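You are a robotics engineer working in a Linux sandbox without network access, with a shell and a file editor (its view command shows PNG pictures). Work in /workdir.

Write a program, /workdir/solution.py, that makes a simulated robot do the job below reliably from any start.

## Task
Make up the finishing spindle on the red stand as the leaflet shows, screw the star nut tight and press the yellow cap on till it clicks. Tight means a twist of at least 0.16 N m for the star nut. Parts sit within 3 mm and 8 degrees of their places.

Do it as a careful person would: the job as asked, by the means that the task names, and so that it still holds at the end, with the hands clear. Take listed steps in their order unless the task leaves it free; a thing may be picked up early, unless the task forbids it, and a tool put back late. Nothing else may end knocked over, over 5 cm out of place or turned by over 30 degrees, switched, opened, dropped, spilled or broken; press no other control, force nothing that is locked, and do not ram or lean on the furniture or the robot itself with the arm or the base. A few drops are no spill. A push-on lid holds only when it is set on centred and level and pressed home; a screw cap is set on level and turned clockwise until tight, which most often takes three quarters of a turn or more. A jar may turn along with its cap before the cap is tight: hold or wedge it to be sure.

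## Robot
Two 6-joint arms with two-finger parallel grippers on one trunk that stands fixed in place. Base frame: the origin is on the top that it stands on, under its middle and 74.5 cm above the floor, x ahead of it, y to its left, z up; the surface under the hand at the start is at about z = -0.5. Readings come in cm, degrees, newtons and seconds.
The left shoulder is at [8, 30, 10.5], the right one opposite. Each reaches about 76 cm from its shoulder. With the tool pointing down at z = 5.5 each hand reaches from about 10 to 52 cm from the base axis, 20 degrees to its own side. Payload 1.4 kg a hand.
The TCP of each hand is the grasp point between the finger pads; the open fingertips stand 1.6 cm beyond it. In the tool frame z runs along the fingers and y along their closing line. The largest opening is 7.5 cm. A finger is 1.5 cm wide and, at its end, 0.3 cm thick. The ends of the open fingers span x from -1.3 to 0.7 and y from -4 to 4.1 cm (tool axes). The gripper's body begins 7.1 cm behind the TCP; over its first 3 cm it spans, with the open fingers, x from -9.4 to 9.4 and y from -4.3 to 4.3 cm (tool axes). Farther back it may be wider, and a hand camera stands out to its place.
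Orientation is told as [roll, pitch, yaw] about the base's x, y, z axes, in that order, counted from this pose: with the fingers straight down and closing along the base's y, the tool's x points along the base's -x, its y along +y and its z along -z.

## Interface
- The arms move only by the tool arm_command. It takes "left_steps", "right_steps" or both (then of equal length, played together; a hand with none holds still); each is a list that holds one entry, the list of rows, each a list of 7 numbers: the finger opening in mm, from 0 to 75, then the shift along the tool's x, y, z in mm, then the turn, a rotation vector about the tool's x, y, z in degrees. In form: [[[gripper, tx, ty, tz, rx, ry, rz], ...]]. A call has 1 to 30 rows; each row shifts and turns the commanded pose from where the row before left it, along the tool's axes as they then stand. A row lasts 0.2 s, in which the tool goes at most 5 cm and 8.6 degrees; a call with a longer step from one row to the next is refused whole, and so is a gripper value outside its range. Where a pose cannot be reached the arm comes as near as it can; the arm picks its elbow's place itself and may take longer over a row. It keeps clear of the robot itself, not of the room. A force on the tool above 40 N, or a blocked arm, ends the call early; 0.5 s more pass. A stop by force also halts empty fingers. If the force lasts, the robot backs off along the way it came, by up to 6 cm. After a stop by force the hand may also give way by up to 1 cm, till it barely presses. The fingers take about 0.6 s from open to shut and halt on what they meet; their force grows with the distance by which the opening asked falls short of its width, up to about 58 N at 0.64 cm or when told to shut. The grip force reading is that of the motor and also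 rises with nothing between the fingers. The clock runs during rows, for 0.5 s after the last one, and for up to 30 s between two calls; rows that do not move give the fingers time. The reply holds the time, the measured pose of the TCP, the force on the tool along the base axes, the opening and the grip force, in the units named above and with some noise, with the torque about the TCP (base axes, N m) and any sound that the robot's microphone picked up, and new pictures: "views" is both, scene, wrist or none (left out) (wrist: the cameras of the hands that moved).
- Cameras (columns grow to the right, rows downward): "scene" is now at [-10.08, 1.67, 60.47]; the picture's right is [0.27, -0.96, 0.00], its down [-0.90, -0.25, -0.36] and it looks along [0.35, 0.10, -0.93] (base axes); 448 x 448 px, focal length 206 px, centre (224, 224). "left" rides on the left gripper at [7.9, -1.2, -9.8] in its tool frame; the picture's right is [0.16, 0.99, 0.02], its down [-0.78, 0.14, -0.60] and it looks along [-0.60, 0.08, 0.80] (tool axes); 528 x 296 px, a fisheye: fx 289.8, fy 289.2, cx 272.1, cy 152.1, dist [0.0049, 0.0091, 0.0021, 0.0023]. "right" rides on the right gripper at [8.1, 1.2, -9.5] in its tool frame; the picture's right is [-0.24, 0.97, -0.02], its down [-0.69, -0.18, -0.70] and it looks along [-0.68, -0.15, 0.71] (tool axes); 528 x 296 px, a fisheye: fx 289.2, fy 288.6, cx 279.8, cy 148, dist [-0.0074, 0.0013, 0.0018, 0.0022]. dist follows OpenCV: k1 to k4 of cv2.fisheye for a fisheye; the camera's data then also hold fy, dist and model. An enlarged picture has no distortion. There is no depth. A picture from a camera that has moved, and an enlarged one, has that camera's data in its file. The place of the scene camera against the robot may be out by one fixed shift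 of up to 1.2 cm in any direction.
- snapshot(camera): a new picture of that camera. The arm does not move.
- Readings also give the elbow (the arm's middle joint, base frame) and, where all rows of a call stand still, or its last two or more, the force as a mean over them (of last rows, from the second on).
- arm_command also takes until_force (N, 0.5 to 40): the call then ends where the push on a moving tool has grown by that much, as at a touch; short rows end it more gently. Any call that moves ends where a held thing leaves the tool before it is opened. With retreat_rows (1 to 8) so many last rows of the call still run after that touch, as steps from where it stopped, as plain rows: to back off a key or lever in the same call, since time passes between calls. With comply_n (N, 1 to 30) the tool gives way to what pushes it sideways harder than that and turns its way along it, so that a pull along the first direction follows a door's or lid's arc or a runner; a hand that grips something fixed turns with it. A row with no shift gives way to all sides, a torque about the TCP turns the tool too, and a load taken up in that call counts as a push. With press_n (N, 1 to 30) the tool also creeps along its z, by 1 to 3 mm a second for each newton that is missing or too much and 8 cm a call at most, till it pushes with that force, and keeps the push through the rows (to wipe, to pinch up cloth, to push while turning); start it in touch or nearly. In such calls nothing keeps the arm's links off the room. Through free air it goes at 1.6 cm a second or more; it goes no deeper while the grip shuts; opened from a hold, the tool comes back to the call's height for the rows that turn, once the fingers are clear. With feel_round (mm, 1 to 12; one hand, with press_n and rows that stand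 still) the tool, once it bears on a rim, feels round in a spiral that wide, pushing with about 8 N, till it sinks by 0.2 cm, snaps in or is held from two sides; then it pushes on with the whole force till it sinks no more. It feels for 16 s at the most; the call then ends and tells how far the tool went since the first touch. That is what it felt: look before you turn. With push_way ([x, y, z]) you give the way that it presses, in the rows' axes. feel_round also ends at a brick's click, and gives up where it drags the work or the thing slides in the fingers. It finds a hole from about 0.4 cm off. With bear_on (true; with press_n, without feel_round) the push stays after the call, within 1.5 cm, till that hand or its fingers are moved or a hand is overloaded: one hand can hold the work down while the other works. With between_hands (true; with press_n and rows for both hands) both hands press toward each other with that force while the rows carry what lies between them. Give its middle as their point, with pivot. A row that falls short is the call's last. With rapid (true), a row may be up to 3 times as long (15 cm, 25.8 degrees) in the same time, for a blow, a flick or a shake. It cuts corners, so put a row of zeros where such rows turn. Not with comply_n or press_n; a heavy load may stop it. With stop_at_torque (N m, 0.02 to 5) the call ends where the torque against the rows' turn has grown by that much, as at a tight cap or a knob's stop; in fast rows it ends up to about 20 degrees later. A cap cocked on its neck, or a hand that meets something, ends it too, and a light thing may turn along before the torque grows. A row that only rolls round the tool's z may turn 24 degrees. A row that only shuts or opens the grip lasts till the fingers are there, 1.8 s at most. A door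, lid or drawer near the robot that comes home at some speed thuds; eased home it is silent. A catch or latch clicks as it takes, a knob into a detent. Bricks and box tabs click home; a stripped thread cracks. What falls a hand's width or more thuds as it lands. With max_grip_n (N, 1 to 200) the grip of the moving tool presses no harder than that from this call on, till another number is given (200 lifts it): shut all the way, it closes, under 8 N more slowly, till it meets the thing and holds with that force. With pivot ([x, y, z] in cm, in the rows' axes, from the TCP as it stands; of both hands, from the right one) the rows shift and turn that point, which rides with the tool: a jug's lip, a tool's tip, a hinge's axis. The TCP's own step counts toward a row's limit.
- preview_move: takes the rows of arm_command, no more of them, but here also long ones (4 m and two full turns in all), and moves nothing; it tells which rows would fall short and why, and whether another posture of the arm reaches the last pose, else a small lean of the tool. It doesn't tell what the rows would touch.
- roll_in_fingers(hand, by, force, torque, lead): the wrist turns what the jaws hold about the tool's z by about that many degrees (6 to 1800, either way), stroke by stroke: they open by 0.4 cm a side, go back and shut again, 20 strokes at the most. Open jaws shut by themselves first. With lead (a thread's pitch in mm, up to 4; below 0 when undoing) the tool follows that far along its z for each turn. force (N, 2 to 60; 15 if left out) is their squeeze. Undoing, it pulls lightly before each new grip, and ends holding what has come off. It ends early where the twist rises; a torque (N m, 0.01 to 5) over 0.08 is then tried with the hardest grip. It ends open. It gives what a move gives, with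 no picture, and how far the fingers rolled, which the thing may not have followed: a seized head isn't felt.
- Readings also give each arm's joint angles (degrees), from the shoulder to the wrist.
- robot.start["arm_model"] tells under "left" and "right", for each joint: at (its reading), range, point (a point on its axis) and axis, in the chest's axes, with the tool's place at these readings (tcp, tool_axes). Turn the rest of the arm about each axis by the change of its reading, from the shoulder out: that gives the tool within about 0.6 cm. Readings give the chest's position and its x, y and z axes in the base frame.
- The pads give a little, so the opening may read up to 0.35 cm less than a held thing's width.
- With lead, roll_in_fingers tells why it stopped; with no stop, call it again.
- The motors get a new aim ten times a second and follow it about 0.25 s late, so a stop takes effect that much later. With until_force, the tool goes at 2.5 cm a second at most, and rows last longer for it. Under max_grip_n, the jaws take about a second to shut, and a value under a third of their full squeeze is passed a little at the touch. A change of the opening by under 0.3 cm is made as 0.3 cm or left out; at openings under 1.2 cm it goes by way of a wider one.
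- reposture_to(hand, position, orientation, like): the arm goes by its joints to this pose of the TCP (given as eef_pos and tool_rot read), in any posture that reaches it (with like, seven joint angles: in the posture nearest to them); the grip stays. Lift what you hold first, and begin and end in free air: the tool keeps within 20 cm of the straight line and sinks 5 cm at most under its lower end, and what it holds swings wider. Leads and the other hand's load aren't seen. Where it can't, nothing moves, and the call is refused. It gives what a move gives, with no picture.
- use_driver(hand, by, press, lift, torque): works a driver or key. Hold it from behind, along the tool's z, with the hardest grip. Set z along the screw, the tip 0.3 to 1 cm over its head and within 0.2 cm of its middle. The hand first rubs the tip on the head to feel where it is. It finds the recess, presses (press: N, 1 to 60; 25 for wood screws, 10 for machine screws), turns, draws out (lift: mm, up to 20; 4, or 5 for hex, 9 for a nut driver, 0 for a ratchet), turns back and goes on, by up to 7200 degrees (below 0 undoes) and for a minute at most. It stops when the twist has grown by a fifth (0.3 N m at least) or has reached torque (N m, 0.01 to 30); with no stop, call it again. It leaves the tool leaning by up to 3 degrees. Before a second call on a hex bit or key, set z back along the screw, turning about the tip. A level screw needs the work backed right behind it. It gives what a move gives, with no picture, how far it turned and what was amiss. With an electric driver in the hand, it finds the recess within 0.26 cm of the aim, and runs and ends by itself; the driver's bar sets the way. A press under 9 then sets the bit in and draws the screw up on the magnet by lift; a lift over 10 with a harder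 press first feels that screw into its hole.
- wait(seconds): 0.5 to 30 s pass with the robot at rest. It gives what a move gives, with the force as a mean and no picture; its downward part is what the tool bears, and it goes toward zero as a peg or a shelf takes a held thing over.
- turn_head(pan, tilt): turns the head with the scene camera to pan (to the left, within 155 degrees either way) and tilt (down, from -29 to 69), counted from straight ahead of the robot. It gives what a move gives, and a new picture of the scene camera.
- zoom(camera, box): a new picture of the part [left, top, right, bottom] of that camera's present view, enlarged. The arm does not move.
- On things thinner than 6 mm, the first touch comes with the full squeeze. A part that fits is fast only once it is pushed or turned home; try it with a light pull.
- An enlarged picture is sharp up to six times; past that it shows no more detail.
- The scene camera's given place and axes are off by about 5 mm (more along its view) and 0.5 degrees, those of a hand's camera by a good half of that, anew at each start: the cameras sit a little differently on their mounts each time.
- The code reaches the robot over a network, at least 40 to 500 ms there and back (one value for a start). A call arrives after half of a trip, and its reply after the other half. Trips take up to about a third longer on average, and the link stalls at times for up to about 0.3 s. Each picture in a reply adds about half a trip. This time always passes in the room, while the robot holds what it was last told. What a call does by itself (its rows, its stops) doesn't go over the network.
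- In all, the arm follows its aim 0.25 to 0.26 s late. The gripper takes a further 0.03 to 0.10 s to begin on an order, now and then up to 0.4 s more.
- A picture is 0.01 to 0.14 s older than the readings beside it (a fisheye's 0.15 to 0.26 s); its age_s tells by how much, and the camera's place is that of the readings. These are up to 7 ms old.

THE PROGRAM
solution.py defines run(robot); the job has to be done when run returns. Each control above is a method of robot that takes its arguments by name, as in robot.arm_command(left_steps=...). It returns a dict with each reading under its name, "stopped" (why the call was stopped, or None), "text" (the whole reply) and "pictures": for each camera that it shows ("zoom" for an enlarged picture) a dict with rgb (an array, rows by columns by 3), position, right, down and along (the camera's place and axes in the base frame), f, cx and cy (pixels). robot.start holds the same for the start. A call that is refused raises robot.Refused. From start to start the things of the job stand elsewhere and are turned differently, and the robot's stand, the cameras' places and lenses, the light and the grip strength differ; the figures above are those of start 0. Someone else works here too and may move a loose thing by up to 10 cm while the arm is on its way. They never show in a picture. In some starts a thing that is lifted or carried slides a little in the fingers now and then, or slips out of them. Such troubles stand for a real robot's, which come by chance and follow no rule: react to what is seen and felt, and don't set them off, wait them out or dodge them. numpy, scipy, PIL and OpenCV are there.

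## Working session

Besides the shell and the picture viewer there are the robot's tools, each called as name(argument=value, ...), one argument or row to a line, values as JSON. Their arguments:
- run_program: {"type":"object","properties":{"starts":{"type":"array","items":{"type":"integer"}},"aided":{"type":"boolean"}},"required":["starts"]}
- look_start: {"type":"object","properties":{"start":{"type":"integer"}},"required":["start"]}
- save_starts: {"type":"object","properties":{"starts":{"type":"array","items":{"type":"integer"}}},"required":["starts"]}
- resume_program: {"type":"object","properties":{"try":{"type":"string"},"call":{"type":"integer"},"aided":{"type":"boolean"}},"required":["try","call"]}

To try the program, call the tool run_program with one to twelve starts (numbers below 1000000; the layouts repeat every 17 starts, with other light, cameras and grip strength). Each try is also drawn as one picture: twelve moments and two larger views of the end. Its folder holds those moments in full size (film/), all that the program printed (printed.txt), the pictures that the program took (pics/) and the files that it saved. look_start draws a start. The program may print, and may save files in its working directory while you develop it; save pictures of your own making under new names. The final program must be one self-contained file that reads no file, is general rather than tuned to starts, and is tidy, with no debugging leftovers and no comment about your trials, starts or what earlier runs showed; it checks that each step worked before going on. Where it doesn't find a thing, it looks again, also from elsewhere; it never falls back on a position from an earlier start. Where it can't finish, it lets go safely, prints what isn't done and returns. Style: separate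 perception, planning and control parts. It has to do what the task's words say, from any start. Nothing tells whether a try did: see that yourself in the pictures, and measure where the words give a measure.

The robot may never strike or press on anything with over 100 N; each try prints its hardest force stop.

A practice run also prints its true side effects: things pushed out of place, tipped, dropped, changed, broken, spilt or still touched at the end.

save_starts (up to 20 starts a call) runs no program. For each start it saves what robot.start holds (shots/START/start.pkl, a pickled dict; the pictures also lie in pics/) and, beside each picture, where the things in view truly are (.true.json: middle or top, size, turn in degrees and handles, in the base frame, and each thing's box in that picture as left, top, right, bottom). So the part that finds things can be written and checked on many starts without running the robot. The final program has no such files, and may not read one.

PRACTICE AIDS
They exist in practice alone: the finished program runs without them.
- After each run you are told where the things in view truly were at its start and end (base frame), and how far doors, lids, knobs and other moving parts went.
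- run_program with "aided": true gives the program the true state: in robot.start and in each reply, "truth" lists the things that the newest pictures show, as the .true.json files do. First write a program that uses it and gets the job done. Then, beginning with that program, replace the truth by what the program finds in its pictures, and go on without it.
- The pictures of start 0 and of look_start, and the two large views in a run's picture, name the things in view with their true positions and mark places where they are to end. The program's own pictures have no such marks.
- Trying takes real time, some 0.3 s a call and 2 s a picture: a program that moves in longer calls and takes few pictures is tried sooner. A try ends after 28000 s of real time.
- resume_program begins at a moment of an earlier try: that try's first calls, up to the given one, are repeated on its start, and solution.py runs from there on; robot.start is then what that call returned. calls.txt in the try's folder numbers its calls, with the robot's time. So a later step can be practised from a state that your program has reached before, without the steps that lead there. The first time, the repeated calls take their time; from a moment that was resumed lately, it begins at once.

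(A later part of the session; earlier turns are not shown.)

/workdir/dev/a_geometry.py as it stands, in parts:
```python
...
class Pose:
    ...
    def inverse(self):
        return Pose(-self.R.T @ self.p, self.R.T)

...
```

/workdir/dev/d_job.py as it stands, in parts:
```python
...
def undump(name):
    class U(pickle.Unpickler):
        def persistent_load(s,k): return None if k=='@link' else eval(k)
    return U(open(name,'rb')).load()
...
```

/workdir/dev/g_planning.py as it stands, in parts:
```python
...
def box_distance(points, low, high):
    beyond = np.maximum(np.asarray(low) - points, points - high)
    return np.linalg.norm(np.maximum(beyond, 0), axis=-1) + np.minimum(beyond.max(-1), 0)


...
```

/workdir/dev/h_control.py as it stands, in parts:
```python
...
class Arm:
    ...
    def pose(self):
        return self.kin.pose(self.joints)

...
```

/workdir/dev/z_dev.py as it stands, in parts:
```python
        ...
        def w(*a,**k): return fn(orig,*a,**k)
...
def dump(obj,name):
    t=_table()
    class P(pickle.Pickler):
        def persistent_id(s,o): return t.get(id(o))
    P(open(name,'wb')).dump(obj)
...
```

run_program(
  starts=[574,581,583,584,585,586,587,589,590,591,595,598],
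)

```text
start 574: the program ran to its end; ended at 1163 s after 677 calls; force stops 0; side effects: none; picture: runs/062_start574/film.png
truly, at the start (base frame, cm): spindle flange middle [7.0, 11.5, 0.1], turned 122.0 degrees; scouring drum middle [29.6, -29.6, 1.5], turned -107.0 degrees; short spacer middle [24.2, -5.5, 0.4], turned -162.0 degrees; bristle wheel middle [32.7, 29.1, 1.5], turned -31.0 degrees; long spacer middle [28.5, -3.2, 0.8], turned 60.0 degrees; calico mop middle [5.3, -50.3, 1.5], turned 114.0 degrees; spindle flange middle [26.7, -53.9, 0.1], turned 46.0 degrees; star nut middle [25.4, 7.8, 0.7], turned 49.0 degrees; thread cap middle [7.3, -8.5, 0.7], turned -131.0 degrees; spindle leaflet middle [50.3, -21.7, 12.9], turned -93.0 degrees; sandal footbed middle [23.6, 58.4, 2.4], turned -15.0 degrees; burnishing wax tin middle [53.4, -64.1, 2.8], turned -115.0 degrees; jute platform middle [26.5, 68.8, 1.5], turned -15.0 degrees; parts board middle [27.6, 68.4, 1.3], turned -105.0 degrees; valet box leaflet middle [81.3, -15.5, 12.9], turned 77.0 degrees
truly, at the end (base frame, cm): spindle flange middle [19.9, -16.6, 18.4], turned 58.0 degrees; scouring drum middle [19.8, -16.6, 5.3], turned 29.0 degrees; bristle wheel middle [19.8, -16.6, 10.3], turned -91.0 degrees; calico mop middle [19.8, -16.6, 16.2], turned -150.0 degrees; star nut middle [19.8, -16.6, 19.9], turned 113.0 degrees; thread cap middle [19.8, -16.6, 22.1], turned -132.0 degrees; spindle leaflet middle [50.3, -21.7, 12.9], turned -93.0 degrees; sandal footbed middle [23.6, 58.4, 2.4], turned -15.0 degrees

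start 581: the program ran to its end; ended at 1109 s after 606 calls; force stops 0; side effects: none; picture: runs/062_start581/film.png
truly, at the start (base frame, cm): spindle flange middle [14.4, 11.5, -0.3], turned -82.0 degrees; scouring drum middle [14.7, -7.6, 1.1], turned -62.0 degrees; short spacer middle [37.2, 21.5, -0.1], turned -72.0 degrees; bristle wheel middle [14.1, 54.7, 1.1], turned -75.0 degrees; long spacer middle [25.3, 27.2, 0.3], turned -38.0 degrees; calico mop middle [29.7, -31.8, 1.1], turned -121.0 degrees; spindle flange middle [31.2, -8.8, -0.3], turned -137.0 degrees; star nut middle [32.8, -0.8, 0.2], turned 54.0 degrees; thread cap middle [31.5, 38.3, 0.2], turned 164.0 degrees; spindle leaflet middle [58.4, 19.2, 12.5], turned -93.0 degrees; burnishing wax tin middle [55.2, -39.5, 2.2], turned -132.0 degrees; oddments tray middle [13.5, -62.0, 0.4], turned -129.0 degrees
truly, at the end (base frame, cm): spindle flange middle [26.6, 11.8, 17.4], turned -111.0 degrees; scouring drum middle [26.6, 11.8, 4.7], turned -37.0 degrees; short spacer middle [26.6, 11.9, 7.1], turned -97.0 degrees; bristle wheel middle [26.6, 11.9, 9.6], turned -157.0 degrees; long spacer middle [26.6, 11.9, 12.4], turned -114.0 degrees; calico mop middle [26.6, 11.9, 15.2], turned -37.0 degrees; star nut middle [26.6, 11.9, 18.8], turned 127.0 degrees; thread cap middle [26.6, 11.9, 21.0], turned 102.0 degrees; spindle leaflet middle [58.4, 19.2, 12.5], turned -93.0 degrees; burnishing wax tin middle [55.2, -39.5, 2.2], turned -132.0 degrees

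start 583: the program ran to its end; ended at 1298 s after 634 calls; force stops 0; side effects: none; picture: runs/062_start583/film.png
truly, at the start (base frame, cm): spindle flange middle [29.4, 16.0, -0.3], turned -117.0 degrees; scouring drum middle [16.6, -18.2, 1.1], turned 147.0 degrees; short spacer middle [38.3, 3.2, 0.0], turned 30.0 degrees; bristle wheel middle [38.9, -48.4, 1.1], turned -119.0 degrees; long spacer middle [30.5, -27.1, 0.4], turned -43.0 degrees; calico mop middle [29.1, 32.1, 1.1], turned -6.0 degrees; spindle flange middle [9.8, -9.1, -0.3], turned 32.0 degrees; star nut middle [41.6, -21.3, 0.3], turned 107.0 degrees; thread cap middle [8.2, 9.8, 0.3], turned -66.0 degrees; spindle leaflet middle [58.4, 0.0, 11.6], turned -94.0 degrees; sandal footbed middle [30.8, 65.5, 2.4], turned 4.0 degrees; sole cement tin middle [76.2, 54.4, 4.5], turned 73.0 degrees
truly, at the end (base frame, cm): spindle flange middle [26.7, -11.6, 2.5], turned -153.0 degrees; scouring drum middle [26.8, -11.6, 4.6], turned 154.0 degrees; short spacer middle [26.8, -11.6, 7.0], turned 10.0 degrees; bristle wheel middle [26.7, -11.7, 9.5], turned -26.0 degrees; calico mop middle [26.7, -11.7, 15.0], turned -86.0 degrees; spindle flange middle [26.8, -11.6, 17.2], turned -36.0 degrees; star nut middle [26.7, -11.6, 18.5], turned -36.0 degrees; thread cap middle [26.7, -11.6, 20.7], turned -120.0 degrees

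start 584: the program ran to its end; ended at 1214 s after 661 calls; force stops 0; side effects: none; picture: runs/062_start584/film.png
truly, at the start (base frame, cm): spindle flange middle [21.7, -0.1, -0.4], turned 127.0 degrees; scouring drum middle [11.0, 15.1, 1.1], turned -63.0 degrees; short spacer middle [32.7, 30.9, -0.1], turned -92.0 degrees; bristle wheel middle [43.6, -54.9, 1.1], turned 56.0 degrees; long spacer middle [30.1, 12.2, 0.3], turned 30.0 degrees; calico mop middle [48.4, -33.1, 1.1], turned 177.0 degrees; spindle flange middle [37.7, -13.8, -0.4], turned 129.0 degrees; star nut middle [29.7, 21.7, 0.2], turned 102.0 degrees; thread cap middle [42.6, -19.9, 0.2], turned -67.0 degrees; spindle leaflet middle [56.1, -4.6, 11.5], turned -91.0 degrees; sandal footbed middle [21.0, 62.7, 2.0], turned -16.0 degrees; burnishing wax tin middle [68.2, -61.1, 2.0], turned -153.0 degrees; sole cement tin middle [79.3, 48.4, 4.6], turned 80.0 degrees
truly, at the end (base frame, cm): scouring drum middle [24.5, -11.6, 4.9], turned -85.0 degrees; short spacer middle [24.6, -11.6, 7.5], turned -173.0 degrees; bristle wheel middle [24.6, -11.6, 10.0], turned 155.0 degrees; long spacer middle [24.6, -11.6, 13.0], turned 12.0 degrees; calico mop middle [24.6, -11.6, 16.0], turned -85.0 degrees; spindle flange middle [24.5, -11.6, 18.3], turned 150.0 degrees; star nut middle [24.6, -11.6, 19.7], turned -175.0 degrees; thread cap middle [24.6, -11.6, 22.0], turned -38.0 degrees; sandal footbed middle [21.0, 62.7, 2.0], turned -16.0 degrees

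start 585: the program ran to its end; ended at 1202 s after 612 calls; force stops 0; side effects: none; picture: runs/062_start585/film.png
truly, at the start (base frame, cm): spindle flange middle [28.4, 22.8, -0.6], turned 51.0 degrees; scouring drum middle [8.3, -13.9, 0.9], turned -34.0 degrees; short spacer middle [26.1, -2.9, -0.3], turned 73.0 degrees; bristle wheel middle [33.4, 54.1, 0.9], turned 117.0 degrees; long spacer middle [31.0, 37.4, 0.1], turned 122.0 degrees; calico mop middle [32.4, -14.4, 0.9], turned 32.0 degrees; spindle flange middle [36.5, 0.7, -0.6], turned 21.0 degrees; star nut middle [16.9, 2.7, 0.0], turned -111.0 degrees; thread cap middle [23.1, 34.7, 0.0], turned 27.0 degrees; spindle leaflet middle [59.7, 15.8, 12.2], turned -106.0 degrees; burnishing wax tin middle [65.7, -46.8, 2.1], turned -134.0 degrees
truly, at the end (base frame, cm): spindle flange middle [28.3, 10.9, 17.5], turned 103.0 degrees; scouring drum middle [28.3, 10.9, 4.5], turned 25.0 degrees; bristle wheel middle [28.3, 10.9, 9.5], turned 25.0 degrees; long spacer middle [28.3, 10.9, 12.4], turned 65.0 degrees; calico mop middle [28.4, 10.9, 15.3], turned 24.0 degrees; spindle flange middle [28.3, 10.8, 2.3], turned 56.0 degrees; star nut middle [28.4, 10.9, 18.9], turned 136.0 degrees; thread cap middle [28.4, 10.9, 21.1], turned -72.0 degrees; spindle leaflet middle [59.7, 15.8, 12.2], turned -106.0 degrees

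start 586: the program ran to its end; ended at 1178 s after 690 calls; force stops 0; side effects: none; picture: runs/062_start586/film.png
truly, at the start (base frame, cm): spindle flange middle [29.2, 10.6, 0.1], turned -155.0 degrees; scouring drum middle [30.3, -54.7, 1.6], turned -59.0 degrees; short spacer middle [13.4, -23.6, 0.4], turned -166.0 degrees; bristle wheel middle [24.4, 37.4, 1.6], turned -35.0 degrees; long spacer middle [16.4, 4.7, 0.8], turned -21.0 degrees; calico mop middle [31.8, -36.4, 1.6], turned 51.0 degrees; spindle flange middle [30.7, -23.0, 0.1], turned 117.0 degrees; star nut middle [32.8, 1.1, 0.7], turned 81.0 degrees; thread cap middle [12.0, 11.8, 0.7], turned 90.0 degrees; spindle leaflet middle [55.6, -3.9, 12.4], turned -102.0 degrees; sandal footbed middle [43.4, 61.0, 2.8], turned 11.0 degrees; burnishing wax tin middle [58.5, -57.3, 2.7], turned -135.0 degrees; jute platform middle [41.0, 72.8, 1.8], turned 11.0 degrees
truly, at the end (base frame, cm): spindle flange middle [26.1, -8.9, 3.1], turned 174.0 degrees; scouring drum middle [26.1, -9.0, 5.4], turned 26.0 degrees; bristle wheel middle [26.1, -8.9, 10.5], turned -154.0 degrees; calico mop middle [26.1, -9.0, 16.4], turned 146.0 degrees; spindle flange middle [26.1, -8.9, 18.6], turned 157.0 degrees; star nut middle [26.1, -8.9, 20.1], turned 161.0 degrees; thread cap middle [26.1, -8.9, 22.4], turned 45.0 degrees; sandal footbed middle [43.4, 61.0, 2.8], turned 11.0 degrees

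start 587: the program ran to its end; ended at 1161 s after 668 calls; force stops 0; side effects: none; picture: runs/062_start587/film.png
truly, at the start (base frame, cm): spindle flange middle [20.0, -13.8, -0.3], turned 158.0 degrees; scouring drum middle [46.6, -49.6, 1.1], turned 24.0 degrees; short spacer middle [10.5, -1.3, -0.1], turned 58.0 degrees; bristle wheel middle [30.2, 22.8, 1.1], turned 109.0 degrees; long spacer middle [37.9, 1.4, 0.3], turned -139.0 degrees; calico mop middle [32.5, -35.7, 1.1], turned 45.0 degrees; spindle flange middle [16.8, -26.3, -0.3], turned 66.0 degrees; star nut middle [23.8, 11.1, 0.2], turned -109.0 degrees; thread cap middle [23.8, 5.7, 0.2], turned 7.0 degrees; spindle leaflet middle [53.8, 5.8, 12.5], turned -90.0 degrees; burnishing wax tin middle [66.9, -45.7, 2.3], turned -101.0 degrees
truly, at the end (base frame, cm): scouring drum middle [27.3, -3.6, 4.8], turned 94.0 degrees; bristle wheel middle [27.4, -3.7, 9.8], turned 93.0 degrees; long spacer middle [27.3, -3.6, 12.7], turned -133.0 degrees; calico mop middle [27.3, -3.7, 15.6], turned 94.0 degrees; spindle flange middle [27.3, -3.6, 17.8], turned 88.0 degrees; star nut middle [27.3, -3.7, 19.2], turned -129.0 degrees; thread cap middle [27.3, -3.7, 21.5], turned 21.0 degrees; spindle leaflet middle [53.8, 5.8, 12.5], turned -90.0 degrees

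start 589: the program ran to its end; ended at 1157 s after 674 calls; force stops 0; side effects: none; picture: runs/062_start589/film.png
truly, at the start (base frame, cm): spindle flange middle [36.9, 15.6, -0.1], turned -109.0 degrees; scouring drum middle [25.7, -26.7, 1.3], turned 179.0 degrees; short spacer middle [11.0, -18.0, 0.1], turned -36.0 degrees; bristle wheel middle [39.4, 37.0, 1.3], turned -61.0 degrees; long spacer middle [29.7, 39.3, 0.5], turned -57.0 degrees; calico mop middle [23.1, -43.6, 1.3], turned 167.0 degrees; spindle flange middle [35.6, -11.0, -0.1], turned -19.0 degrees; star nut middle [25.3, 25.1, 0.4], turned -81.0 degrees; thread cap middle [13.7, 1.6, 0.4], turned 8.0 degrees; spindle leaflet middle [55.2, -14.6, 11.8], turned -83.0 degrees; burnishing wax tin middle [60.3, -51.4, 2.2], turned -123.0 degrees; sandal footbed middle [43.6, 70.2, 2.4], turned -6.0 degrees
truly, at the end (base frame, cm): spindle flange middle [25.0, -5.2, 18.5], turned -147.0 degrees; scouring drum middle [25.0, -5.3, 5.1], turned -97.0 degrees; bristle wheel middle [25.0, -5.2, 10.3], turned -157.0 degrees; long spacer middle [25.0, -5.2, 13.2], turned -133.0 degrees; calico mop middle [25.0, -5.2, 16.2], turned -156.0 degrees; star nut middle [25.0, -5.3, 20.0], turned -151.0 degrees; thread cap middle [25.0, -5.3, 22.3], turned -16.0 degrees; spindle leaflet middle [55.2, -14.6, 11.8], turned -83.0 degrees

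start 590: the program ran to its end; ended at 1005 s after 619 calls; force stops 0; side effects: none; picture: runs/062_start590/film.png
truly, at the start (base frame, cm): spindle flange middle [19.5, -19.1, -0.1], turned 173.0 degrees; scouring drum middle [39.0, -23.0, 1.2], turned -128.0 degrees; short spacer middle [24.8, 10.0, 0.1], turned -64.0 degrees; bristle wheel middle [37.1, 47.1, 1.2], turned 11.0 degrees; long spacer middle [36.1, 3.1, 0.5], turned 84.0 degrees; calico mop middle [43.7, -41.3, 1.2], turned -78.0 degrees; spindle flange middle [26.0, -32.7, -0.1], turned -100.0 degrees; star nut middle [14.7, 21.8, 0.4], turned -40.0 degrees; thread cap middle [31.4, 8.0, 0.4], turned 105.0 degrees; spindle leaflet middle [57.5, -10.1, 11.8], turned -84.0 degrees; burnishing wax tin middle [62.6, -47.7, 2.7], turned -48.0 degrees; sandal footbed middle [33.5, 72.4, 2.6], turned 2.0 degrees
truly, at the end (base frame, cm): scouring drum middle [26.0, -4.1, 4.8], turned -88.0 degrees; short spacer middle [26.1, -4.0, 7.2], turned -56.0 degrees; bristle wheel middle [26.1, -4.0, 9.6], turned -88.0 degrees; long spacer middle [26.0, -4.0, 12.3], turned 83.0 degrees; calico mop middle [26.0, -4.1, 15.1], turned 32.0 degrees; spindle flange middle [26.0, -4.1, 17.2], turned -7.0 degrees; star nut middle [26.0, -4.1, 18.6], turned 104.0 degrees; thread cap middle [26.0, -4.1, 20.7], turned 87.0 degrees; spindle leaflet middle [57.5, -10.1, 11.8], turned -84.0 degrees

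start 591: the program ran to its end; ended at 1360 s after 813 calls; force stops 0; side effects: none; picture: runs/062_start591/film.png
truly, at the start (base frame, cm): spindle flange middle [7.0, 11.5, 0.1], turned 122.0 degrees; scouring drum middle [29.6, -29.6, 1.5], turned -107.0 degrees; short spacer middle [24.2, -5.5, 0.4], turned -162.0 degrees; bristle wheel middle [32.7, 29.1, 1.5], turned -31.0 degrees; long spacer middle [28.5, -3.2, 0.8], turned 60.0 degrees; calico mop middle [5.3, -50.3, 1.5], turned 114.0 degrees; spindle flange middle [26.7, -53.9, 0.1], turned 46.0 degrees; star nut middle [25.4, 7.8, 0.7], turned 49.0 degrees; thread cap middle [7.3, -8.5, 0.7], turned -131.0 degrees; spindle leaflet middle [50.3, -21.7, 12.9], turned -93.0 degrees; sandal footbed middle [23.6, 58.4, 2.4], turned -15.0 degrees; burnishing wax tin middle [53.4, -64.1, 2.8], turned -115.0 degrees; jute platform middle [26.5, 68.8, 1.5], turned -15.0 degrees; parts board middle [27.6, 68.4, 1.3], turned -105.0 degrees; valet box leaflet middle [81.3, -15.5, 12.9], turned 77.0 degrees
truly, at the end (base frame, cm): spindle flange middle [19.8, -16.6, 18.4], turned 41.0 degrees; scouring drum middle [19.8, -16.6, 5.3], turned -28.0 degrees; bristle wheel middle [19.8, -16.6, 10.3], turned -88.0 degrees; calico mop middle [19.8, -16.6, 16.2], turned -30.0 degrees; star nut middle [19.8, -16.6, 19.9], turned 112.0 degrees; thread cap middle [19.8, -16.6, 22.1], turned -131.0 degrees; spindle leaflet middle [50.3, -21.7, 12.9], turned -93.0 degrees; sandal footbed middle [23.6, 58.4, 2.4], turned -15.0 degrees

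start 595: the program ran to its end; ended at 1335 s after 645 calls; force stops 0; side effects: none; picture: runs/062_start595/film.png
truly, at the start (base frame, cm): spindle flange middle [44.7, 37.1, -0.1], turned 48.0 degrees; scouring drum middle [-1.9, 17.0, 1.3], turned 95.0 degrees; short spacer middle [8.1, 14.9, 0.2], turned -50.0 degrees; bristle wheel middle [69.5, 25.7, 1.3], turned -54.0 degrees; long spacer middle [29.1, 31.2, 0.6], turned 152.0 degrees; calico mop middle [-12.7, -1.2, 1.3], turned -101.0 degrees; spindle flange middle [41.5, 2.8, -0.1], turned -140.0 degrees; star nut middle [32.1, 2.6, 0.5], turned -118.0 degrees; thread cap middle [21.7, 3.6, 0.5], turned -61.0 degrees; spindle leaflet middle [40.5, -13.8, 13.4], turned -170.0 degrees; valet box leaflet middle [37.9, -49.1, 13.4], turned 16.0 degrees
truly, at the end (base frame, cm): spindle flange middle [30.8, 14.0, 2.7], turned 64.0 degrees; scouring drum middle [30.8, 14.1, 4.9], turned -115.0 degrees; bristle wheel middle [30.8, 14.0, 9.8], turned -55.0 degrees; long spacer middle [30.8, 14.0, 12.6], turned 102.0 degrees; calico mop middle [30.8, 14.0, 15.5], turned -56.0 degrees; spindle flange middle [30.8, 14.0, 17.6], turned -176.0 degrees; star nut middle [30.8, 14.0, 19.0], turned -62.0 degrees; thread cap middle [30.8, 14.0, 21.2], turned -45.0 degrees; spindle leaflet middle [40.5, -13.8, 13.4], turned -170.0 degrees; valet box leaflet middle [37.9, -49.1, 13.4], turned 16.0 degrees

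start 598: the program ran to its end; ended at 1085 s after 627 calls; force stops 0; side effects: none; picture: runs/062_start598/film.png
truly, at the start (base frame, cm): spindle flange middle [14.4, 11.5, -0.3], turned -82.0 degrees; scouring drum middle [14.7, -7.6, 1.1], turned -62.0 degrees; short spacer middle [37.2, 21.5, -0.1], turned -72.0 degrees; bristle wheel middle [14.1, 54.7, 1.1], turned -75.0 degrees; long spacer middle [25.3, 27.2, 0.3], turned -38.0 degrees; calico mop middle [29.7, -31.8, 1.1], turned -121.0 degrees; spindle flange middle [31.2, -8.8, -0.3], turned -137.0 degrees; star nut middle [32.8, -0.8, 0.2], turned 54.0 degrees; thread cap middle [31.5, 38.3, 0.2], turned 164.0 degrees; spindle leaflet middle [58.4, 19.2, 12.5], turned -93.0 degrees; burnishing wax tin middle [55.2, -39.5, 2.2], turned -132.0 degrees; oddments tray middle [13.5, -62.0, 0.4], turned -129.0 degrees
truly, at the end (base frame, cm): scouring drum middle [26.6, 11.9, 4.7], turned -37.0 degrees; short spacer middle [26.6, 11.9, 7.1], turned -100.0 degrees; bristle wheel middle [26.6, 11.9, 9.6], turned -157.0 degrees; long spacer middle [26.6, 11.9, 12.4], turned -114.0 degrees; calico mop middle [26.6, 11.9, 15.2], turned -36.0 degrees; spindle flange middle [26.6, 11.8, 17.4], turned -113.0 degrees; star nut middle [26.6, 11.9, 18.8], turned 126.0 degrees; thread cap middle [26.6, 11.9, 21.0], turned 102.0 degrees; spindle leaflet middle [58.4, 19.2, 12.5], turned -93.0 degrees; burnishing wax tin middle [55.2, -39.5, 2.2], turned -132.0 degrees
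```

```bash
cd /workdir && cp -r dev dev_bak_062; python ls.py runs/062_* | sed -E 's/ h-?0\.[0-9]//g; s/\|([a-z]{3})[0-9]+/|\1/g; s/T0\.[01][0-9]? //; s/\([0-9]+ snap\)/snap/' | cut -c1-420
```

```text
#574 |fla R15 p11 |sco R17 mvR0 set_down L5 |sho L5 |bri L4 |lon L3 |cal p1 R9 |fla p2 R2 |sta R2 h1.4 T0.88 |thr R6 snap DONE
#581 |fla R6 |sco R5 |sho L4 |bri L7 |lon L4 |cal R2 |fla L3 |sta R1 h1.0 T0.59 |thr L1 snap DONE
#583 |fla L5 |sco L3 |sho L3 |bri R4 [the bristle wheel is not where it was seen.] hNone R6 |lon R3 |cal L1 |fla R1 |sta R1 h1.0 T0.74 |thr R1 snap DONE
#584 |fla L6 |sco R9 |sho L3 |bri R4 |lon R2 |cal R2 |fla L2 |sta R1 h1.2 T0.73 |thr R2 snap DONE
#585 |fla R7 |sco L6 |sho R3 |bri L4 |lon L3 |cal L2 |fla L3 |sta L0 h1.1 T0.69 |thr L3 snap DONE
#586 p p7 mvR20 |fla L6 |sco R5 |sho p4 NONE p6 mvR22 set_down R4 |bri L4 |lon R2 |cal R2 |fla R0 |sta L4 h1.4 T0.7 |thr R2 snap DONE
#587 |fla L6 |sco R3 |sho L7 |bri L3 |lon L5 |cal R1 |fla p1 L18 mvR7 [the left arm : out of reach.] hNone p2 L23 mvR7 set_down [SLIP] hNone L0 |sta L0 h1.3 T0.68 |thr L5 snap DONE
#589 mvR5 |fla L5 [the flange is not where it was seen.] hNone R8 |sco R5 |sho L15 mvR5 |bri L3 |lon L2 |cal R3 |fla hand2 L0 |sta L2 h1.4 T0.82 |thr R1 snap DONE
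#590 |fla L5 |sco R4 |sho R3 |bri L2 |lon L3 |cal R1 |fla R1 |sta p4 R20 p8 mvL17 h1.1 T0.62 |thr L1 snap DONE
#591 |fla R15 p11 |sco R17 mvR0 set_down L4 |sho L5 [SLIP] hNone L5 |bri L4 |lon L3 |cal p3 R11 [the calico mop is not where it was seen.] hNone hand p12 NONE mvR6 [the right arm : out of reach.] hNone p14 NONE p21 mvR14 set_down R4 |fla p3 R3 |sta R2 h1.4 T0.73 |thr R6 snap DONE
#595 mvL5 set_down |fla L7 |sco p1 L12 |sho L3 |bri L6 |lon L3 |cal L7 |fla L1 |sta L7 h1.4 T0.67 |thr L1 snap DONE
#598 |fla R6 [the flange is not where it was seen.] hNone R9 |sco p1 R5 |sho L4 |bri L7 |lon L4 |cal R2 |fla L0 |sta R1 h1.1 T0.68 |thr L1 snap DONE
```

run_program(
  starts=[592,593,594,596,597,599,600,601,602,603,604,606],
)

```text
start 592: the program ran to its end; ended at 1145 s after 647 calls; force stops 0; side effects: none; picture: runs/063_start592/film.png
truly, at the start (base frame, cm): spindle flange middle [21.7, 9.5, 0.2], turned -131.0 degrees; scouring drum middle [19.3, -24.8, 1.6], turned -97.0 degrees; short spacer middle [15.1, -4.5, 0.5], turned -149.0 degrees; bristle wheel middle [35.0, 40.1, 1.6], turned -24.0 degrees; long spacer middle [38.9, 4.4, 0.9], turned 116.0 degrees; calico mop middle [26.3, -57.1, 1.6], turned -132.0 degrees; spindle flange middle [35.8, -25.2, 0.2], turned 112.0 degrees; star nut middle [34.6, 24.1, 0.8], turned 128.0 degrees; thread cap middle [12.5, -14.6, 0.8], turned 131.0 degrees; spindle leaflet middle [54.3, -5.2, 13.0], turned -101.0 degrees; burnishing wax tin middle [63.5, -55.0, 3.1], turned -149.0 degrees; sandal footbed middle [36.6, 65.6, 2.8], turned -1.0 degrees
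truly, at the end (base frame, cm): scouring drum middle [25.0, -11.0, 5.1], turned -90.0 degrees; bristle wheel middle [25.1, -11.0, 9.9], turned -92.0 degrees; long spacer middle [25.0, -11.0, 12.7], turned 85.0 degrees; calico mop middle [25.1, -11.0, 15.5], turned -31.0 degrees; spindle flange middle [25.1, -11.0, 17.6], turned 145.0 degrees; star nut middle [25.1, -11.0, 19.0], turned -48.0 degrees; thread cap middle [25.1, -11.0, 21.1], turned 148.0 degrees

start 593: the program ran to its end; ended at 1369 s after 688 calls; force stops 0; side effects: none; picture: runs/063_start593/film.png
truly, at the start (base frame, cm): spindle flange middle [32.9, -20.4, -0.4], turned -158.0 degrees; scouring drum middle [18.7, -28.4, 1.1], turned -153.0 degrees; short spacer middle [44.2, -39.9, -0.1], turned 153.0 degrees; bristle wheel middle [25.2, 30.8, 1.1], turned -58.0 degrees; long spacer middle [1.5, 15.8, 0.3], turned -165.0 degrees; calico mop middle [27.5, -52.0, 1.1], turned 90.0 degrees; spindle flange middle [29.2, -13.2, -0.4], turned -9.0 degrees; star nut middle [33.0, 51.9, 0.2], turned -150.0 degrees; thread cap middle [34.2, 22.0, 0.2], turned -20.0 degrees; spindle leaflet middle [51.3, 7.0, 13.3], turned -88.0 degrees; burnishing wax tin middle [66.4, -43.3, 2.1], turned 133.0 degrees
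truly, at the end (base frame, cm): scouring drum middle [25.4, -2.4, 4.8], turned -86.0 degrees; bristle wheel middle [25.4, -2.4, 10.0], turned -146.0 degrees; calico mop middle [25.4, -2.4, 15.9], turned -144.0 degrees; spindle flange middle [25.4, -2.4, 18.2], turned -53.0 degrees; star nut middle [25.4, -2.4, 19.7], turned 38.0 degrees; thread cap middle [25.4, -2.4, 21.9], turned -63.0 degrees; spindle leaflet middle [51.3, 7.0, 13.3], turned -88.0 degrees

start 594: the program ran to its end; ended at 1087 s after 661 calls; force stops 0; side effects: none; picture: runs/063_start594/film.png
truly, at the start (base frame, cm): spindle flange middle [39.6, 0.8, -0.6], turned 58.0 degrees; scouring drum middle [26.2, -45.8, 0.8], turned -46.0 degrees; short spacer middle [37.7, -18.4, -0.3], turned -103.0 degrees; bristle wheel middle [33.5, 29.6, 0.8], turned 63.0 degrees; long spacer middle [18.1, -43.0, 0.0], turned 107.0 degrees; calico mop middle [21.1, -64.8, 0.8], turned -82.0 degrees; spindle flange middle [28.6, -5.8, -0.6], turned -130.0 degrees; star nut middle [45.1, 5.5, -0.1], turned 101.0 degrees; thread cap middle [20.7, 2.9, -0.1], turned -178.0 degrees; spindle leaflet middle [58.9, -20.4, 12.0], turned -83.0 degrees; sandal footbed middle [40.0, 51.8, 1.8], turned 21.0 degrees; jute platform middle [36.2, 62.0, 0.9], turned 21.0 degrees; parts board middle [37.3, 62.4, 0.7], turned -69.0 degrees
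truly, at the end (base frame, cm): spindle flange middle [27.6, -19.5, 16.8], turned 39.0 degrees; scouring drum middle [27.6, -19.5, 4.3], turned 31.0 degrees; bristle wheel middle [27.6, -19.5, 9.1], turned 31.0 degrees; calico mop middle [27.6, -19.5, 14.7], turned -28.0 degrees; star nut middle [27.6, -19.5, 18.2], turned -180.0 degrees; thread cap middle [27.6, -19.5, 20.3], turned 97.0 degrees; sandal footbed middle [40.0, 51.8, 1.8], turned 21.0 degrees; spindle leaflet middle [58.9, -20.4, 12.0], turned -83.0 degrees; jute platform middle [36.2, 62.0, 0.9], turned 21.0 degrees

start 596: the program ran to its end; ended at 1080 s after 628 calls; force stops 0; side effects: none; picture: runs/063_start596/film.png
truly, at the start (base frame, cm): spindle flange middle [47.2, 22.3, 0.1], turned -164.0 degrees; scouring drum middle [19.5, -25.4, 1.6], turned 175.0 degrees; short spacer middle [15.3, 22.3, 0.4], turned 17.0 degrees; bristle wheel middle [25.7, -49.4, 1.6], turned -74.0 degrees; long spacer middle [11.5, -8.4, 0.8], turned 55.0 degrees; calico mop middle [18.9, 37.1, 1.6], turned -89.0 degrees; spindle flange middle [33.1, -21.9, 0.1], turned 42.0 degrees; star nut middle [36.5, 20.0, 0.7], turned 122.0 degrees; thread cap middle [28.6, 11.3, 0.7], turned -34.0 degrees; spindle leaflet middle [57.5, -5.9, 13.0], turned -86.0 degrees; burnishing wax tin middle [59.6, -53.8, 2.7], turned -147.0 degrees; sandal footbed middle [43.0, 70.5, 2.8], turned -6.0 degrees
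truly, at the end (base frame, cm): spindle flange middle [25.5, -4.5, 3.0], turned 155.0 degrees; scouring drum middle [25.5, -4.4, 5.3], turned -156.0 degrees; bristle wheel middle [25.5, -4.4, 10.4], turned 24.0 degrees; calico mop middle [25.5, -4.4, 16.2], turned 144.0 degrees; spindle flange middle [25.5, -4.4, 18.4], turned 77.0 degrees; star nut middle [25.5, -4.4, 19.9], turned 70.0 degrees; thread cap middle [25.5, -4.4, 22.1], turned -55.0 degrees

start 597: the program ran to its end; ended at 1178 s after 636 calls; force stops 0; side effects: none; picture: runs/063_start597/film.png
truly, at the start (base frame, cm): spindle flange middle [26.8, -0.7, 0.0], turned -159.0 degrees; scouring drum middle [15.8, -49.9, 1.5], turned 103.0 degrees; short spacer middle [25.2, -38.6, 0.3], turned -122.0 degrees; bristle wheel middle [36.8, -52.1, 1.5], turned 141.0 degrees; long spacer middle [20.0, 14.1, 0.7], turned -60.0 degrees; calico mop middle [39.0, 19.8, 1.5], turned -144.0 degrees; spindle flange middle [21.3, -9.6, 0.0], turned 117.0 degrees; star nut middle [40.0, -12.3, 0.6], turned 67.0 degrees; thread cap middle [12.3, -1.1, 0.6], turned 93.0 degrees; spindle leaflet middle [57.8, -10.8, 12.0], turned -76.0 degrees; sandal footbed middle [30.7, 55.2, 2.4], turned 5.0 degrees; jute platform middle [29.7, 66.2, 1.5], turned 5.0 degrees; parts board middle [30.9, 66.3, 1.3], turned -85.0 degrees; sole cement tin middle [77.8, 40.7, 4.8], turned 152.0 degrees
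truly, at the end (base frame, cm): spindle flange middle [25.5, -20.5, 3.0], turned -147.0 degrees; scouring drum middle [25.6, -20.5, 5.3], turned -146.0 degrees; bristle wheel middle [25.5, -20.5, 10.4], turned 154.0 degrees; calico mop middle [25.5, -20.5, 16.4], turned 155.0 degrees; spindle flange middle [25.5, -20.5, 18.7], turned 170.0 degrees; star nut middle [25.5, -20.5, 20.1], turned 130.0 degrees; thread cap middle [25.5, -20.5, 22.4], turned 31.0 degrees; sandal footbed middle [30.7, 55.2, 2.4], turned 5.0 degrees; spindle leaflet middle [57.8, -10.8, 12.0], turned -76.0 degrees

start 599: the program ran to its end; ended at 1039 s after 631 calls; force stops 0; side effects: none; picture: runs/063_start599/film.png
truly, at the start (base frame, cm): spindle flange middle [38.4, -10.2, 0.3], turned -120.0 degrees; scouring drum middle [36.6, -48.5, 1.8], turned -94.0 degrees; short spacer middle [12.4, -50.5, 0.6], turned 146.0 degrees; bristle wheel middle [27.9, 17.7, 1.8], turned 1.0 degrees; long spacer middle [36.4, -17.9, 1.0], turned 82.0 degrees; calico mop middle [16.8, -62.5, 1.8], turned 35.0 degrees; spindle flange middle [35.8, -34.6, 0.3], turned -179.0 degrees; star nut middle [15.2, 7.6, 0.9], turned -66.0 degrees; thread cap middle [27.2, -1.5, 0.9], turned -46.0 degrees; spindle leaflet middle [56.1, -16.3, 14.2], turned -91.0 degrees; sandal footbed middle [39.2, 56.0, 2.8], turned -2.0 degrees; jute platform middle [39.7, 67.8, 1.9], turned -2.0 degrees; parts board middle [40.9, 67.7, 1.7], turned -92.0 degrees; burnishing wax tin middle [65.2, -63.1, 2.7], turned -122.0 degrees
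truly, at the end (base frame, cm): scouring drum middle [26.1, -20.2, 5.5], turned -32.0 degrees; bristle wheel middle [26.0, -20.2, 10.5], turned -92.0 degrees; calico mop middle [26.0, -20.2, 16.4], turned 88.0 degrees; spindle flange middle [26.1, -20.3, 18.6], turned -118.0 degrees; star nut middle [26.0, -20.2, 20.1], turned -95.0 degrees; thread cap middle [26.0, -20.2, 22.3], turned -58.0 degrees; spindle leaflet middle [56.1, -16.3, 14.2], turned -91.0 degrees; sandal footbed middle [39.2, 56.0, 2.8], turned -2.0 degrees

start 600: the program ran to its end; ended at 1071 s after 591 calls; force stops 0; side effects: none; picture: runs/063_start600/film.png
truly, at the start (base frame, cm): spindle flange middle [29.4, 16.0, -0.3], turned -117.0 degrees; scouring drum middle [16.6, -18.2, 1.1], turned 147.0 degrees; short spacer middle [38.3, 3.2, 0.0], turned 30.0 degrees; bristle wheel middle [38.9, -48.4, 1.1], turned -119.0 degrees; long spacer middle [30.5, -27.1, 0.4], turned -43.0 degrees; calico mop middle [29.1, 32.1, 1.1], turned -6.0 degrees; spindle flange middle [9.8, -9.1, -0.3], turned 32.0 degrees; star nut middle [41.6, -21.3, 0.3], turned 107.0 degrees; thread cap middle [8.2, 9.8, 0.3], turned -66.0 degrees; spindle leaflet middle [58.4, 0.0, 11.6], turned -94.0 degrees; sandal footbed middle [30.8, 65.5, 2.4], turned 4.0 degrees; sole cement tin middle [76.2, 54.4, 4.5], turned 73.0 degrees
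truly, at the end (base frame, cm): spindle flange middle [26.7, -11.7, 2.5], turned -153.0 degrees; scouring drum middle [26.7, -11.7, 4.6], turned 154.0 degrees; short spacer middle [26.7, -11.7, 7.0], turned 7.0 degrees; bristle wheel middle [26.7, -11.6, 9.5], turned -26.0 degrees; calico mop middle [26.7, -11.6, 15.0], turned -86.0 degrees; spindle flange middle [26.8, -11.6, 17.2], turned -33.0 degrees; star nut middle [26.7, -11.6, 18.5], turned -36.0 degrees; thread cap middle [26.7, -11.6, 20.7], turned -119.0 degrees

start 601: the program ran to its end; ended at 1251 s after 746 calls; force stops 0; side effects: none; picture: runs/063_start601/film.png
truly, at the start (base frame, cm): spindle flange middle [21.7, -0.1, -0.4], turned 127.0 degrees; scouring drum middle [11.0, 15.1, 1.1], turned -63.0 degrees; short spacer middle [32.7, 30.9, -0.1], turned -92.0 degrees; bristle wheel middle [43.6, -54.9, 1.1], turned 56.0 degrees; long spacer middle [30.1, 12.2, 0.3], turned 30.0 degrees; calico mop middle [48.4, -33.1, 1.1], turned 177.0 degrees; spindle flange middle [37.7, -13.8, -0.4], turned 129.0 degrees; star nut middle [29.7, 21.7, 0.2], turned 102.0 degrees; thread cap middle [42.6, -19.9, 0.2], turned -67.0 degrees; spindle leaflet middle [56.1, -4.6, 11.5], turned -91.0 degrees; sandal footbed middle [21.0, 62.7, 2.0], turned -16.0 degrees; burnishing wax tin middle [68.2, -61.1, 2.0], turned -153.0 degrees; sole cement tin middle [79.3, 48.4, 4.6], turned 80.0 degrees
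truly, at the end (base frame, cm): scouring drum middle [24.6, -11.6, 4.9], turned -85.0 degrees; short spacer middle [24.6, -11.6, 7.5], turned -172.0 degrees; bristle wheel middle [24.6, -11.6, 10.0], turned 155.0 degrees; long spacer middle [24.6, -11.6, 13.0], turned 13.0 degrees; calico mop middle [24.6, -11.6, 16.0], turned -85.0 degrees; spindle flange middle [24.6, -11.6, 18.3], turned 80.0 degrees; star nut middle [24.6, -11.6, 19.7], turned 5.0 degrees; thread cap middle [24.6, -11.6, 22.0], turned -37.0 degrees; sandal footbed middle [21.0, 62.7, 2.0], turned -16.0 degrees

start 602: the program ran to its end; ended at 1195 s after 627 calls; force stops 0; side effects: none; picture: runs/063_start602/film.png
truly, at the start (base frame, cm): spindle flange middle [28.4, 22.8, -0.6], turned 51.0 degrees; scouring drum middle [8.3, -13.9, 0.9], turned -34.0 degrees; short spacer middle [26.1, -2.9, -0.3], turned 73.0 degrees; bristle wheel middle [33.4, 54.1, 0.9], turned 117.0 degrees; long spacer middle [31.0, 37.4, 0.1], turned 122.0 degrees; calico mop middle [32.4, -14.4, 0.9], turned 32.0 degrees; spindle flange middle [36.5, 0.7, -0.6], turned 21.0 degrees; star nut middle [16.9, 2.7, 0.0], turned -111.0 degrees; thread cap middle [23.1, 34.7, 0.0], turned 27.0 degrees; spindle leaflet middle [59.7, 15.8, 12.2], turned -106.0 degrees; burnishing wax tin middle [65.7, -46.8, 2.1], turned -134.0 degrees
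truly, at the end (base frame, cm): spindle flange middle [28.3, 10.9, 17.5], turned 103.0 degrees; scouring drum middle [28.3, 10.9, 4.5], turned 25.0 degrees; bristle wheel middle [28.3, 10.9, 9.5], turned -35.0 degrees; long spacer middle [28.3, 10.8, 12.4], turned 54.0 degrees; calico mop middle [28.4, 10.9, 15.3], turned 24.0 degrees; spindle flange middle [28.4, 10.9, 2.3], turned 48.0 degrees; star nut middle [28.4, 10.9, 18.9], turned 137.0 degrees; thread cap middle [28.4, 10.9, 21.1], turned -70.0 degrees; spindle leaflet middle [59.7, 15.8, 12.2], turned -106.0 degrees

start 603: the program ran to its end; ended at 1365 s after 677 calls; force stops 0; side effects: none; picture: runs/063_start603/film.png
truly, at the start (base frame, cm): spindle flange middle [29.2, 10.6, 0.1], turned -155.0 degrees; scouring drum middle [30.3, -54.7, 1.6], turned -59.0 degrees; short spacer middle [13.4, -23.6, 0.4], turned -166.0 degrees; bristle wheel middle [24.4, 37.4, 1.6], turned -35.0 degrees; long spacer middle [16.4, 4.7, 0.8], turned -21.0 degrees; calico mop middle [31.8, -36.4, 1.6], turned 51.0 degrees; spindle flange middle [30.7, -23.0, 0.1], turned 117.0 degrees; star nut middle [32.8, 1.1, 0.7], turned 81.0 degrees; thread cap middle [12.0, 11.8, 0.7], turned 90.0 degrees; spindle leaflet middle [55.8, -3.9, 12.4], turned -102.0 degrees; sandal footbed middle [43.4, 61.0, 2.8], turned 11.0 degrees; burnishing wax tin middle [58.5, -57.3, 2.7], turned -135.0 degrees; jute platform middle [41.0, 72.8, 1.8], turned 11.0 degrees
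truly, at the end (base frame, cm): spindle flange middle [26.0, -9.0, 3.1], turned 171.0 degrees; scouring drum middle [26.1, -8.9, 5.4], turned 26.0 degrees; bristle wheel middle [26.1, -9.0, 10.5], turned -154.0 degrees; calico mop middle [26.1, -9.0, 16.4], turned 146.0 degrees; spindle flange middle [26.1, -9.0, 18.6], turned 154.0 degrees; star nut middle [26.1, -8.9, 20.1], turned 160.0 degrees; thread cap middle [26.1, -8.9, 22.4], turned 44.0 degrees; sandal footbed middle [43.4, 61.0, 2.8], turned 11.0 degrees

start 604: the program ran to its end; ended at 1158 s after 679 calls; force stops 0; side effects: none; picture: runs/063_start604/film.png
truly, at the start (base frame, cm): spindle flange middle [20.0, -13.8, -0.3], turned 158.0 degrees; scouring drum middle [46.6, -49.6, 1.1], turned 24.0 degrees; short spacer middle [10.5, -1.3, -0.1], turned 58.0 degrees; bristle wheel middle [30.2, 22.8, 1.1], turned 109.0 degrees; long spacer middle [37.9, 1.4, 0.3], turned -139.0 degrees; calico mop middle [32.5, -35.7, 1.1], turned 45.0 degrees; spindle flange middle [16.8, -26.3, -0.3], turned 66.0 degrees; star nut middle [23.8, 11.1, 0.2], turned -109.0 degrees; thread cap middle [23.8, 5.7, 0.2], turned 7.0 degrees; spindle leaflet middle [53.8, 5.8, 12.5], turned -90.0 degrees; burnishing wax tin middle [66.9, -45.7, 2.3], turned -101.0 degrees
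truly, at the end (base frame, cm): scouring drum middle [27.3, -3.6, 4.8], turned 94.0 degrees; bristle wheel middle [27.3, -3.7, 9.8], turned 93.0 degrees; long spacer middle [27.4, -3.6, 12.7], turned -132.0 degrees; calico mop middle [27.3, -3.6, 15.6], turned 94.0 degrees; spindle flange middle [27.3, -3.7, 17.8], turned 138.0 degrees; star nut middle [27.3, -3.7, 19.2], turned -158.0 degrees; thread cap middle [27.3, -3.7, 21.5], turned 22.0 degrees; spindle leaflet middle [53.8, 5.8, 12.5], turned -90.0 degrees

start 606: the program ran to its end; ended at 1117 s after 642 calls; force stops 0; side effects: none; picture: runs/063_start606/film.png
truly, at the start (base frame, cm): spindle flange middle [36.9, 15.6, -0.1], turned -109.0 degrees; scouring drum middle [25.7, -26.7, 1.3], turned 179.0 degrees; short spacer middle [11.0, -18.0, 0.1], turned -36.0 degrees; bristle wheel middle [39.4, 37.0, 1.3], turned -61.0 degrees; long spacer middle [29.7, 39.3, 0.5], turned -57.0 degrees; calico mop middle [23.1, -43.6, 1.3], turned 167.0 degrees; spindle flange middle [35.6, -11.0, -0.1], turned -19.0 degrees; star nut middle [25.3, 25.1, 0.4], turned -81.0 degrees; thread cap middle [13.7, 1.6, 0.4], turned 8.0 degrees; spindle leaflet middle [55.2, -14.6, 11.8], turned -83.0 degrees; burnishing wax tin middle [60.3, -51.4, 2.2], turned -123.0 degrees; sandal footbed middle [43.6, 70.2, 2.4], turned -6.0 degrees
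truly, at the end (base frame, cm): spindle flange middle [25.0, -5.3, 2.8], turned -149.0 degrees; scouring drum middle [25.0, -5.3, 5.1], turned -96.0 degrees; bristle wheel middle [25.0, -5.3, 10.3], turned -157.0 degrees; long spacer middle [25.0, -5.3, 13.2], turned -134.0 degrees; calico mop middle [25.0, -5.3, 16.2], turned -156.0 degrees; spindle flange middle [25.0, -5.2, 18.5], turned -80.0 degrees; star nut middle [25.0, -5.3, 20.0], turned -150.0 degrees; thread cap middle [25.0, -5.3, 22.3], turned -13.0 degrees; spindle leaflet middle [55.2, -14.6, 11.8], turned -83.0 degrees
```

```bash
cd /workdir; cat > lss <<'EOF'
#!/bin/sh
python ls.py "$@" | sed -E 's/ h-?0\.[0-9]//g; s/\|([a-z]{3})[0-9]+/|\1/g; s/T0\.[01][0-9]? //; s/\([0-9]+ snap\)/snap/; s/\|[a-z]{3} [LR][0-9]+ \|/|/g; s/\|[a-z]{3} [LR][0-9]+ \|/|/g; s/\|[a-z]{3} [LR][0-9]+ \|/|/g' | cut -c1-420
EOF
chmod +x lss; ./lss runs/063_*; cat runs/0[4-6]*/log.txt | grep -o " fl[a-z]*stth " | sort | uniq -c
```

```text
#592 |sta L1 h1.1 T0.86 |thr L3 snap DONE
#593 p p2 mvL9 |sco p4 L13 |sho R3 [the short spacer is not where it was seen.] hNone R3 |lon p2 R17 p15 mvL10 |sta L0 h1.4 T0.81 |thr L1 snap DONE
#594 |sta R0 h1.1 T0.57 |thr R1 [the thread cap is not where it was seen.] hNone R2 snap DONE
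#596 |sho p1 R5 |sta L0 h1.2 T0.67 |thr L1 h1.1 snap h1.0 DONE
#597 |sho R13 p2 |fla p1 R12 |sta R5 h1.5 T0.56 |thr R5 snap DONE
#599 mvR0 set_down |fla R15 [the flange is not where it was seen.] hNone R17 |sta R3 h1.2 T0.73 |thr R4 snap DONE
#600 |sta R1 h1.0 T0.79 |thr R2 snap DONE
#601 |fla L2 [SLIP] hNone hand R4 |sta R1 [the star nut is not where it was seen.] hNone L1 [SLIP] hNone toppled NONE mvL2 set_down R1 h1.2 T0.63 |thr R2 h1.0 snap DONE
#602 |bri L4 [the bristle wheel is not where it was seen.] hNone L5 |sta L0 h1.0 T0.67 |thr L3 snap DONE
#603 p p1 mvR22 |sho p4 NONE p2 mvR22 set_down R4 |sta L4 h1.3 T0.73 |thr R2 h1.0 snap DONE
#604 |fla L6 [the fingers did not close on the flange.] hNone R7 |fla p1 L16 mvR7 [the left arm : out of reach.] hNone p1 L19 mvR7 set_down R0 |sta L0 h1.3 T0.58 |thr L5 snap DONE
#606 |sta L2 h1.5 T0.7 |thr R1 snap DONE
     92  flscshbrlocaflstth 
```

```bash
cd /workdir/dev && cat d_job.py; cat > d_emp.py <<'EOF'
from d_job import *
import glob,builtins;P=builtins.print
L={}
for d in sorted(glob.glob('../runs/06[23]_*'))+sorted(glob.glob('../runs/059_*')):
    k=int(d.split('start')[-1])%17
    if k in L: continue
    ck=sorted(glob.glob(d+'/ck*.pkl'),key=lambda s:int(s.split('ck')[-1][:-4]))[0]
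    j=undump(ck,None);w=j.world
    gaps=sorted(np.linalg.norm((a.pose.p-b.pose.p)[:2])-(a.kind.radius+b.kind.radius)*w.scale for a,b in itertools.combinations(w.loose,2))
    sg=sorted(float(box_distance(w.stand.inverse()(p.pose.p)*[1,1,0],[-6.5*w.scale,-6.5*w.scale,-1],[6.5*w.scale,6.5*w.scale,1]))-p.kind.radius*w.scale for p in w.loose)
    lg=sorted(np.linalg.norm((w.leaflet.pose(np.linspace([-.5,0,0],[.5,0,0],40)*w.leaflet.scale)-p.pose.p)[:,:2],axis=1).min()-p.kind.radius for p in w.loose)
    P(k,w.stand.p[:2].round(),'%.0f %.2f'%(w.stand.yaw,w.scale),'gaps',np.round(gaps[:2],1),'stand',np.round(sg[:2],1),'leaf',np.round(lg[:1],1),(w.leaflet.pose.p-w.stand.p)[:2].round())
    L[k]=w
dump(L,'layouts.pkl')
EOF
python d_emp.py
```

```text
from d_util import *
import json,os,sys,time
globals().update(lib(*[os.path.basename(f) for p in 'abcefghij' for f in sorted(glob.glob('/workdir/dev/%s_*.py'%p))]))
np.set_printoptions(precision=2,suppress=True,linewidth=200)
def undump(name):
    class U(pickle.Unpickler):
        def persistent_load(s,k): return None if k=='@link' else eval(k)
    return U(open(name,'rb')).load()
def last(d): return undump(max(glob.glob(d+'/ck*.pkl'),key=lambda f:int(f.split('ck')[-1][:-4])))
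def zooms(d):
    calls=[int(l.split()[0]) for l in open(d+'/calls.txt') if 'zoom' in l]
    for c,f in zip(calls,sorted(glob.glob(d+'/pics/*_zoom.png'),key=lambda f:int(f.split('/')[-1].split('_')[0]))):
        j=json.load(open(f[:-3]+'json'));j['rgb']=np.array(Image.open(f).convert('RGB'));yield c,View(j)Traceback (most recent call last):
  File "/workdir/dev/d_emp.py", line 8, in <module>
    j=undump(ck,None);w=j.world
TypeError: undump() takes 1 positional argument but 2 were given
```

```bash
cd /workdir/dev && sed -i 's/undump(ck,None)/undump(ck)/; s/L\[k\]=w/L[k]=ck/; s/^dump(L.*/json.dump(L,open("layouts.json","w"))/' d_emp.py && python d_emp.py
```

```text
13 [ 22. -16.] 0 0.98 gaps [1.5 7.5] stand [2.7 3.1] leaf [6.1] [21. -5.]
3 [26. 12.] -7 0.95 gaps [3.4 9.4] stand [3.3 3.6] leaf [10.4] [23.  8.]
5 [ 28. -11.] 6 0.92 gaps [4.2 8.5] stand [0.  7.1] leaf [4.6] [23. 12.]
6 [ 24. -12.] 4 0.99 gaps [4.2 5.4] stand [2.6 4.1] leaf [3.2] [23.  7.]
7 [28. 11.] -5 0.95 gaps [5.6 6. ] stand [1.7 2.9] leaf [6.6] [22.  8.]
8 [26. -9.] -4 0.98 gaps [5.2 5.3] stand [1.8 4.8] leaf [10.3] [21.  7.]
9 [27. -3.] 4 0.96 gaps [2.  5.3] stand [1.2 2.3] leaf [5.] [18.  9.]
11 [25. -6.] -8 0.99 gaps [2.4 6.5] stand [2.3 4.6] leaf [8.] [ 22. -10.]
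12 [25. -4.] 2 0.92 gaps [4.1 4.3] stand [2.8 4.9] leaf [6.1] [23. -7.]
0 [30. 14.] 94 0.94 gaps [4.7 5. ] stand [3. 4.] leaf [3.6] [  8. -18.]
14 [ 26. -11.] -1 0.92 gaps [6.6 7.8] stand [2.6 3.3] leaf [4.] [21.  7.]
15 [26. -2.] 6 0.99 gaps [2.9 5.5] stand [2.2 9.7] leaf [5.5] [16.  9.]
16 [ 27. -20.] 0 0.92 gaps [2.3 2.6] stand [2.6 5.3] leaf [4.6] [22. -2.]
1 [26. -4.] -5 0.97 gaps [6.1 6.5] stand [5.5 8.2] leaf [4.9] [23. -2.]
2 [ 25. -21.] 4 1.00 gaps [5.3 8.1] stand [2.1 6.3] leaf [6.8] [24.  7.]
4 [ 25. -20.] -3 0.97 gaps [5.5 5.7] stand [4.3 6.1] leaf [4.9] [20.  4.]
```

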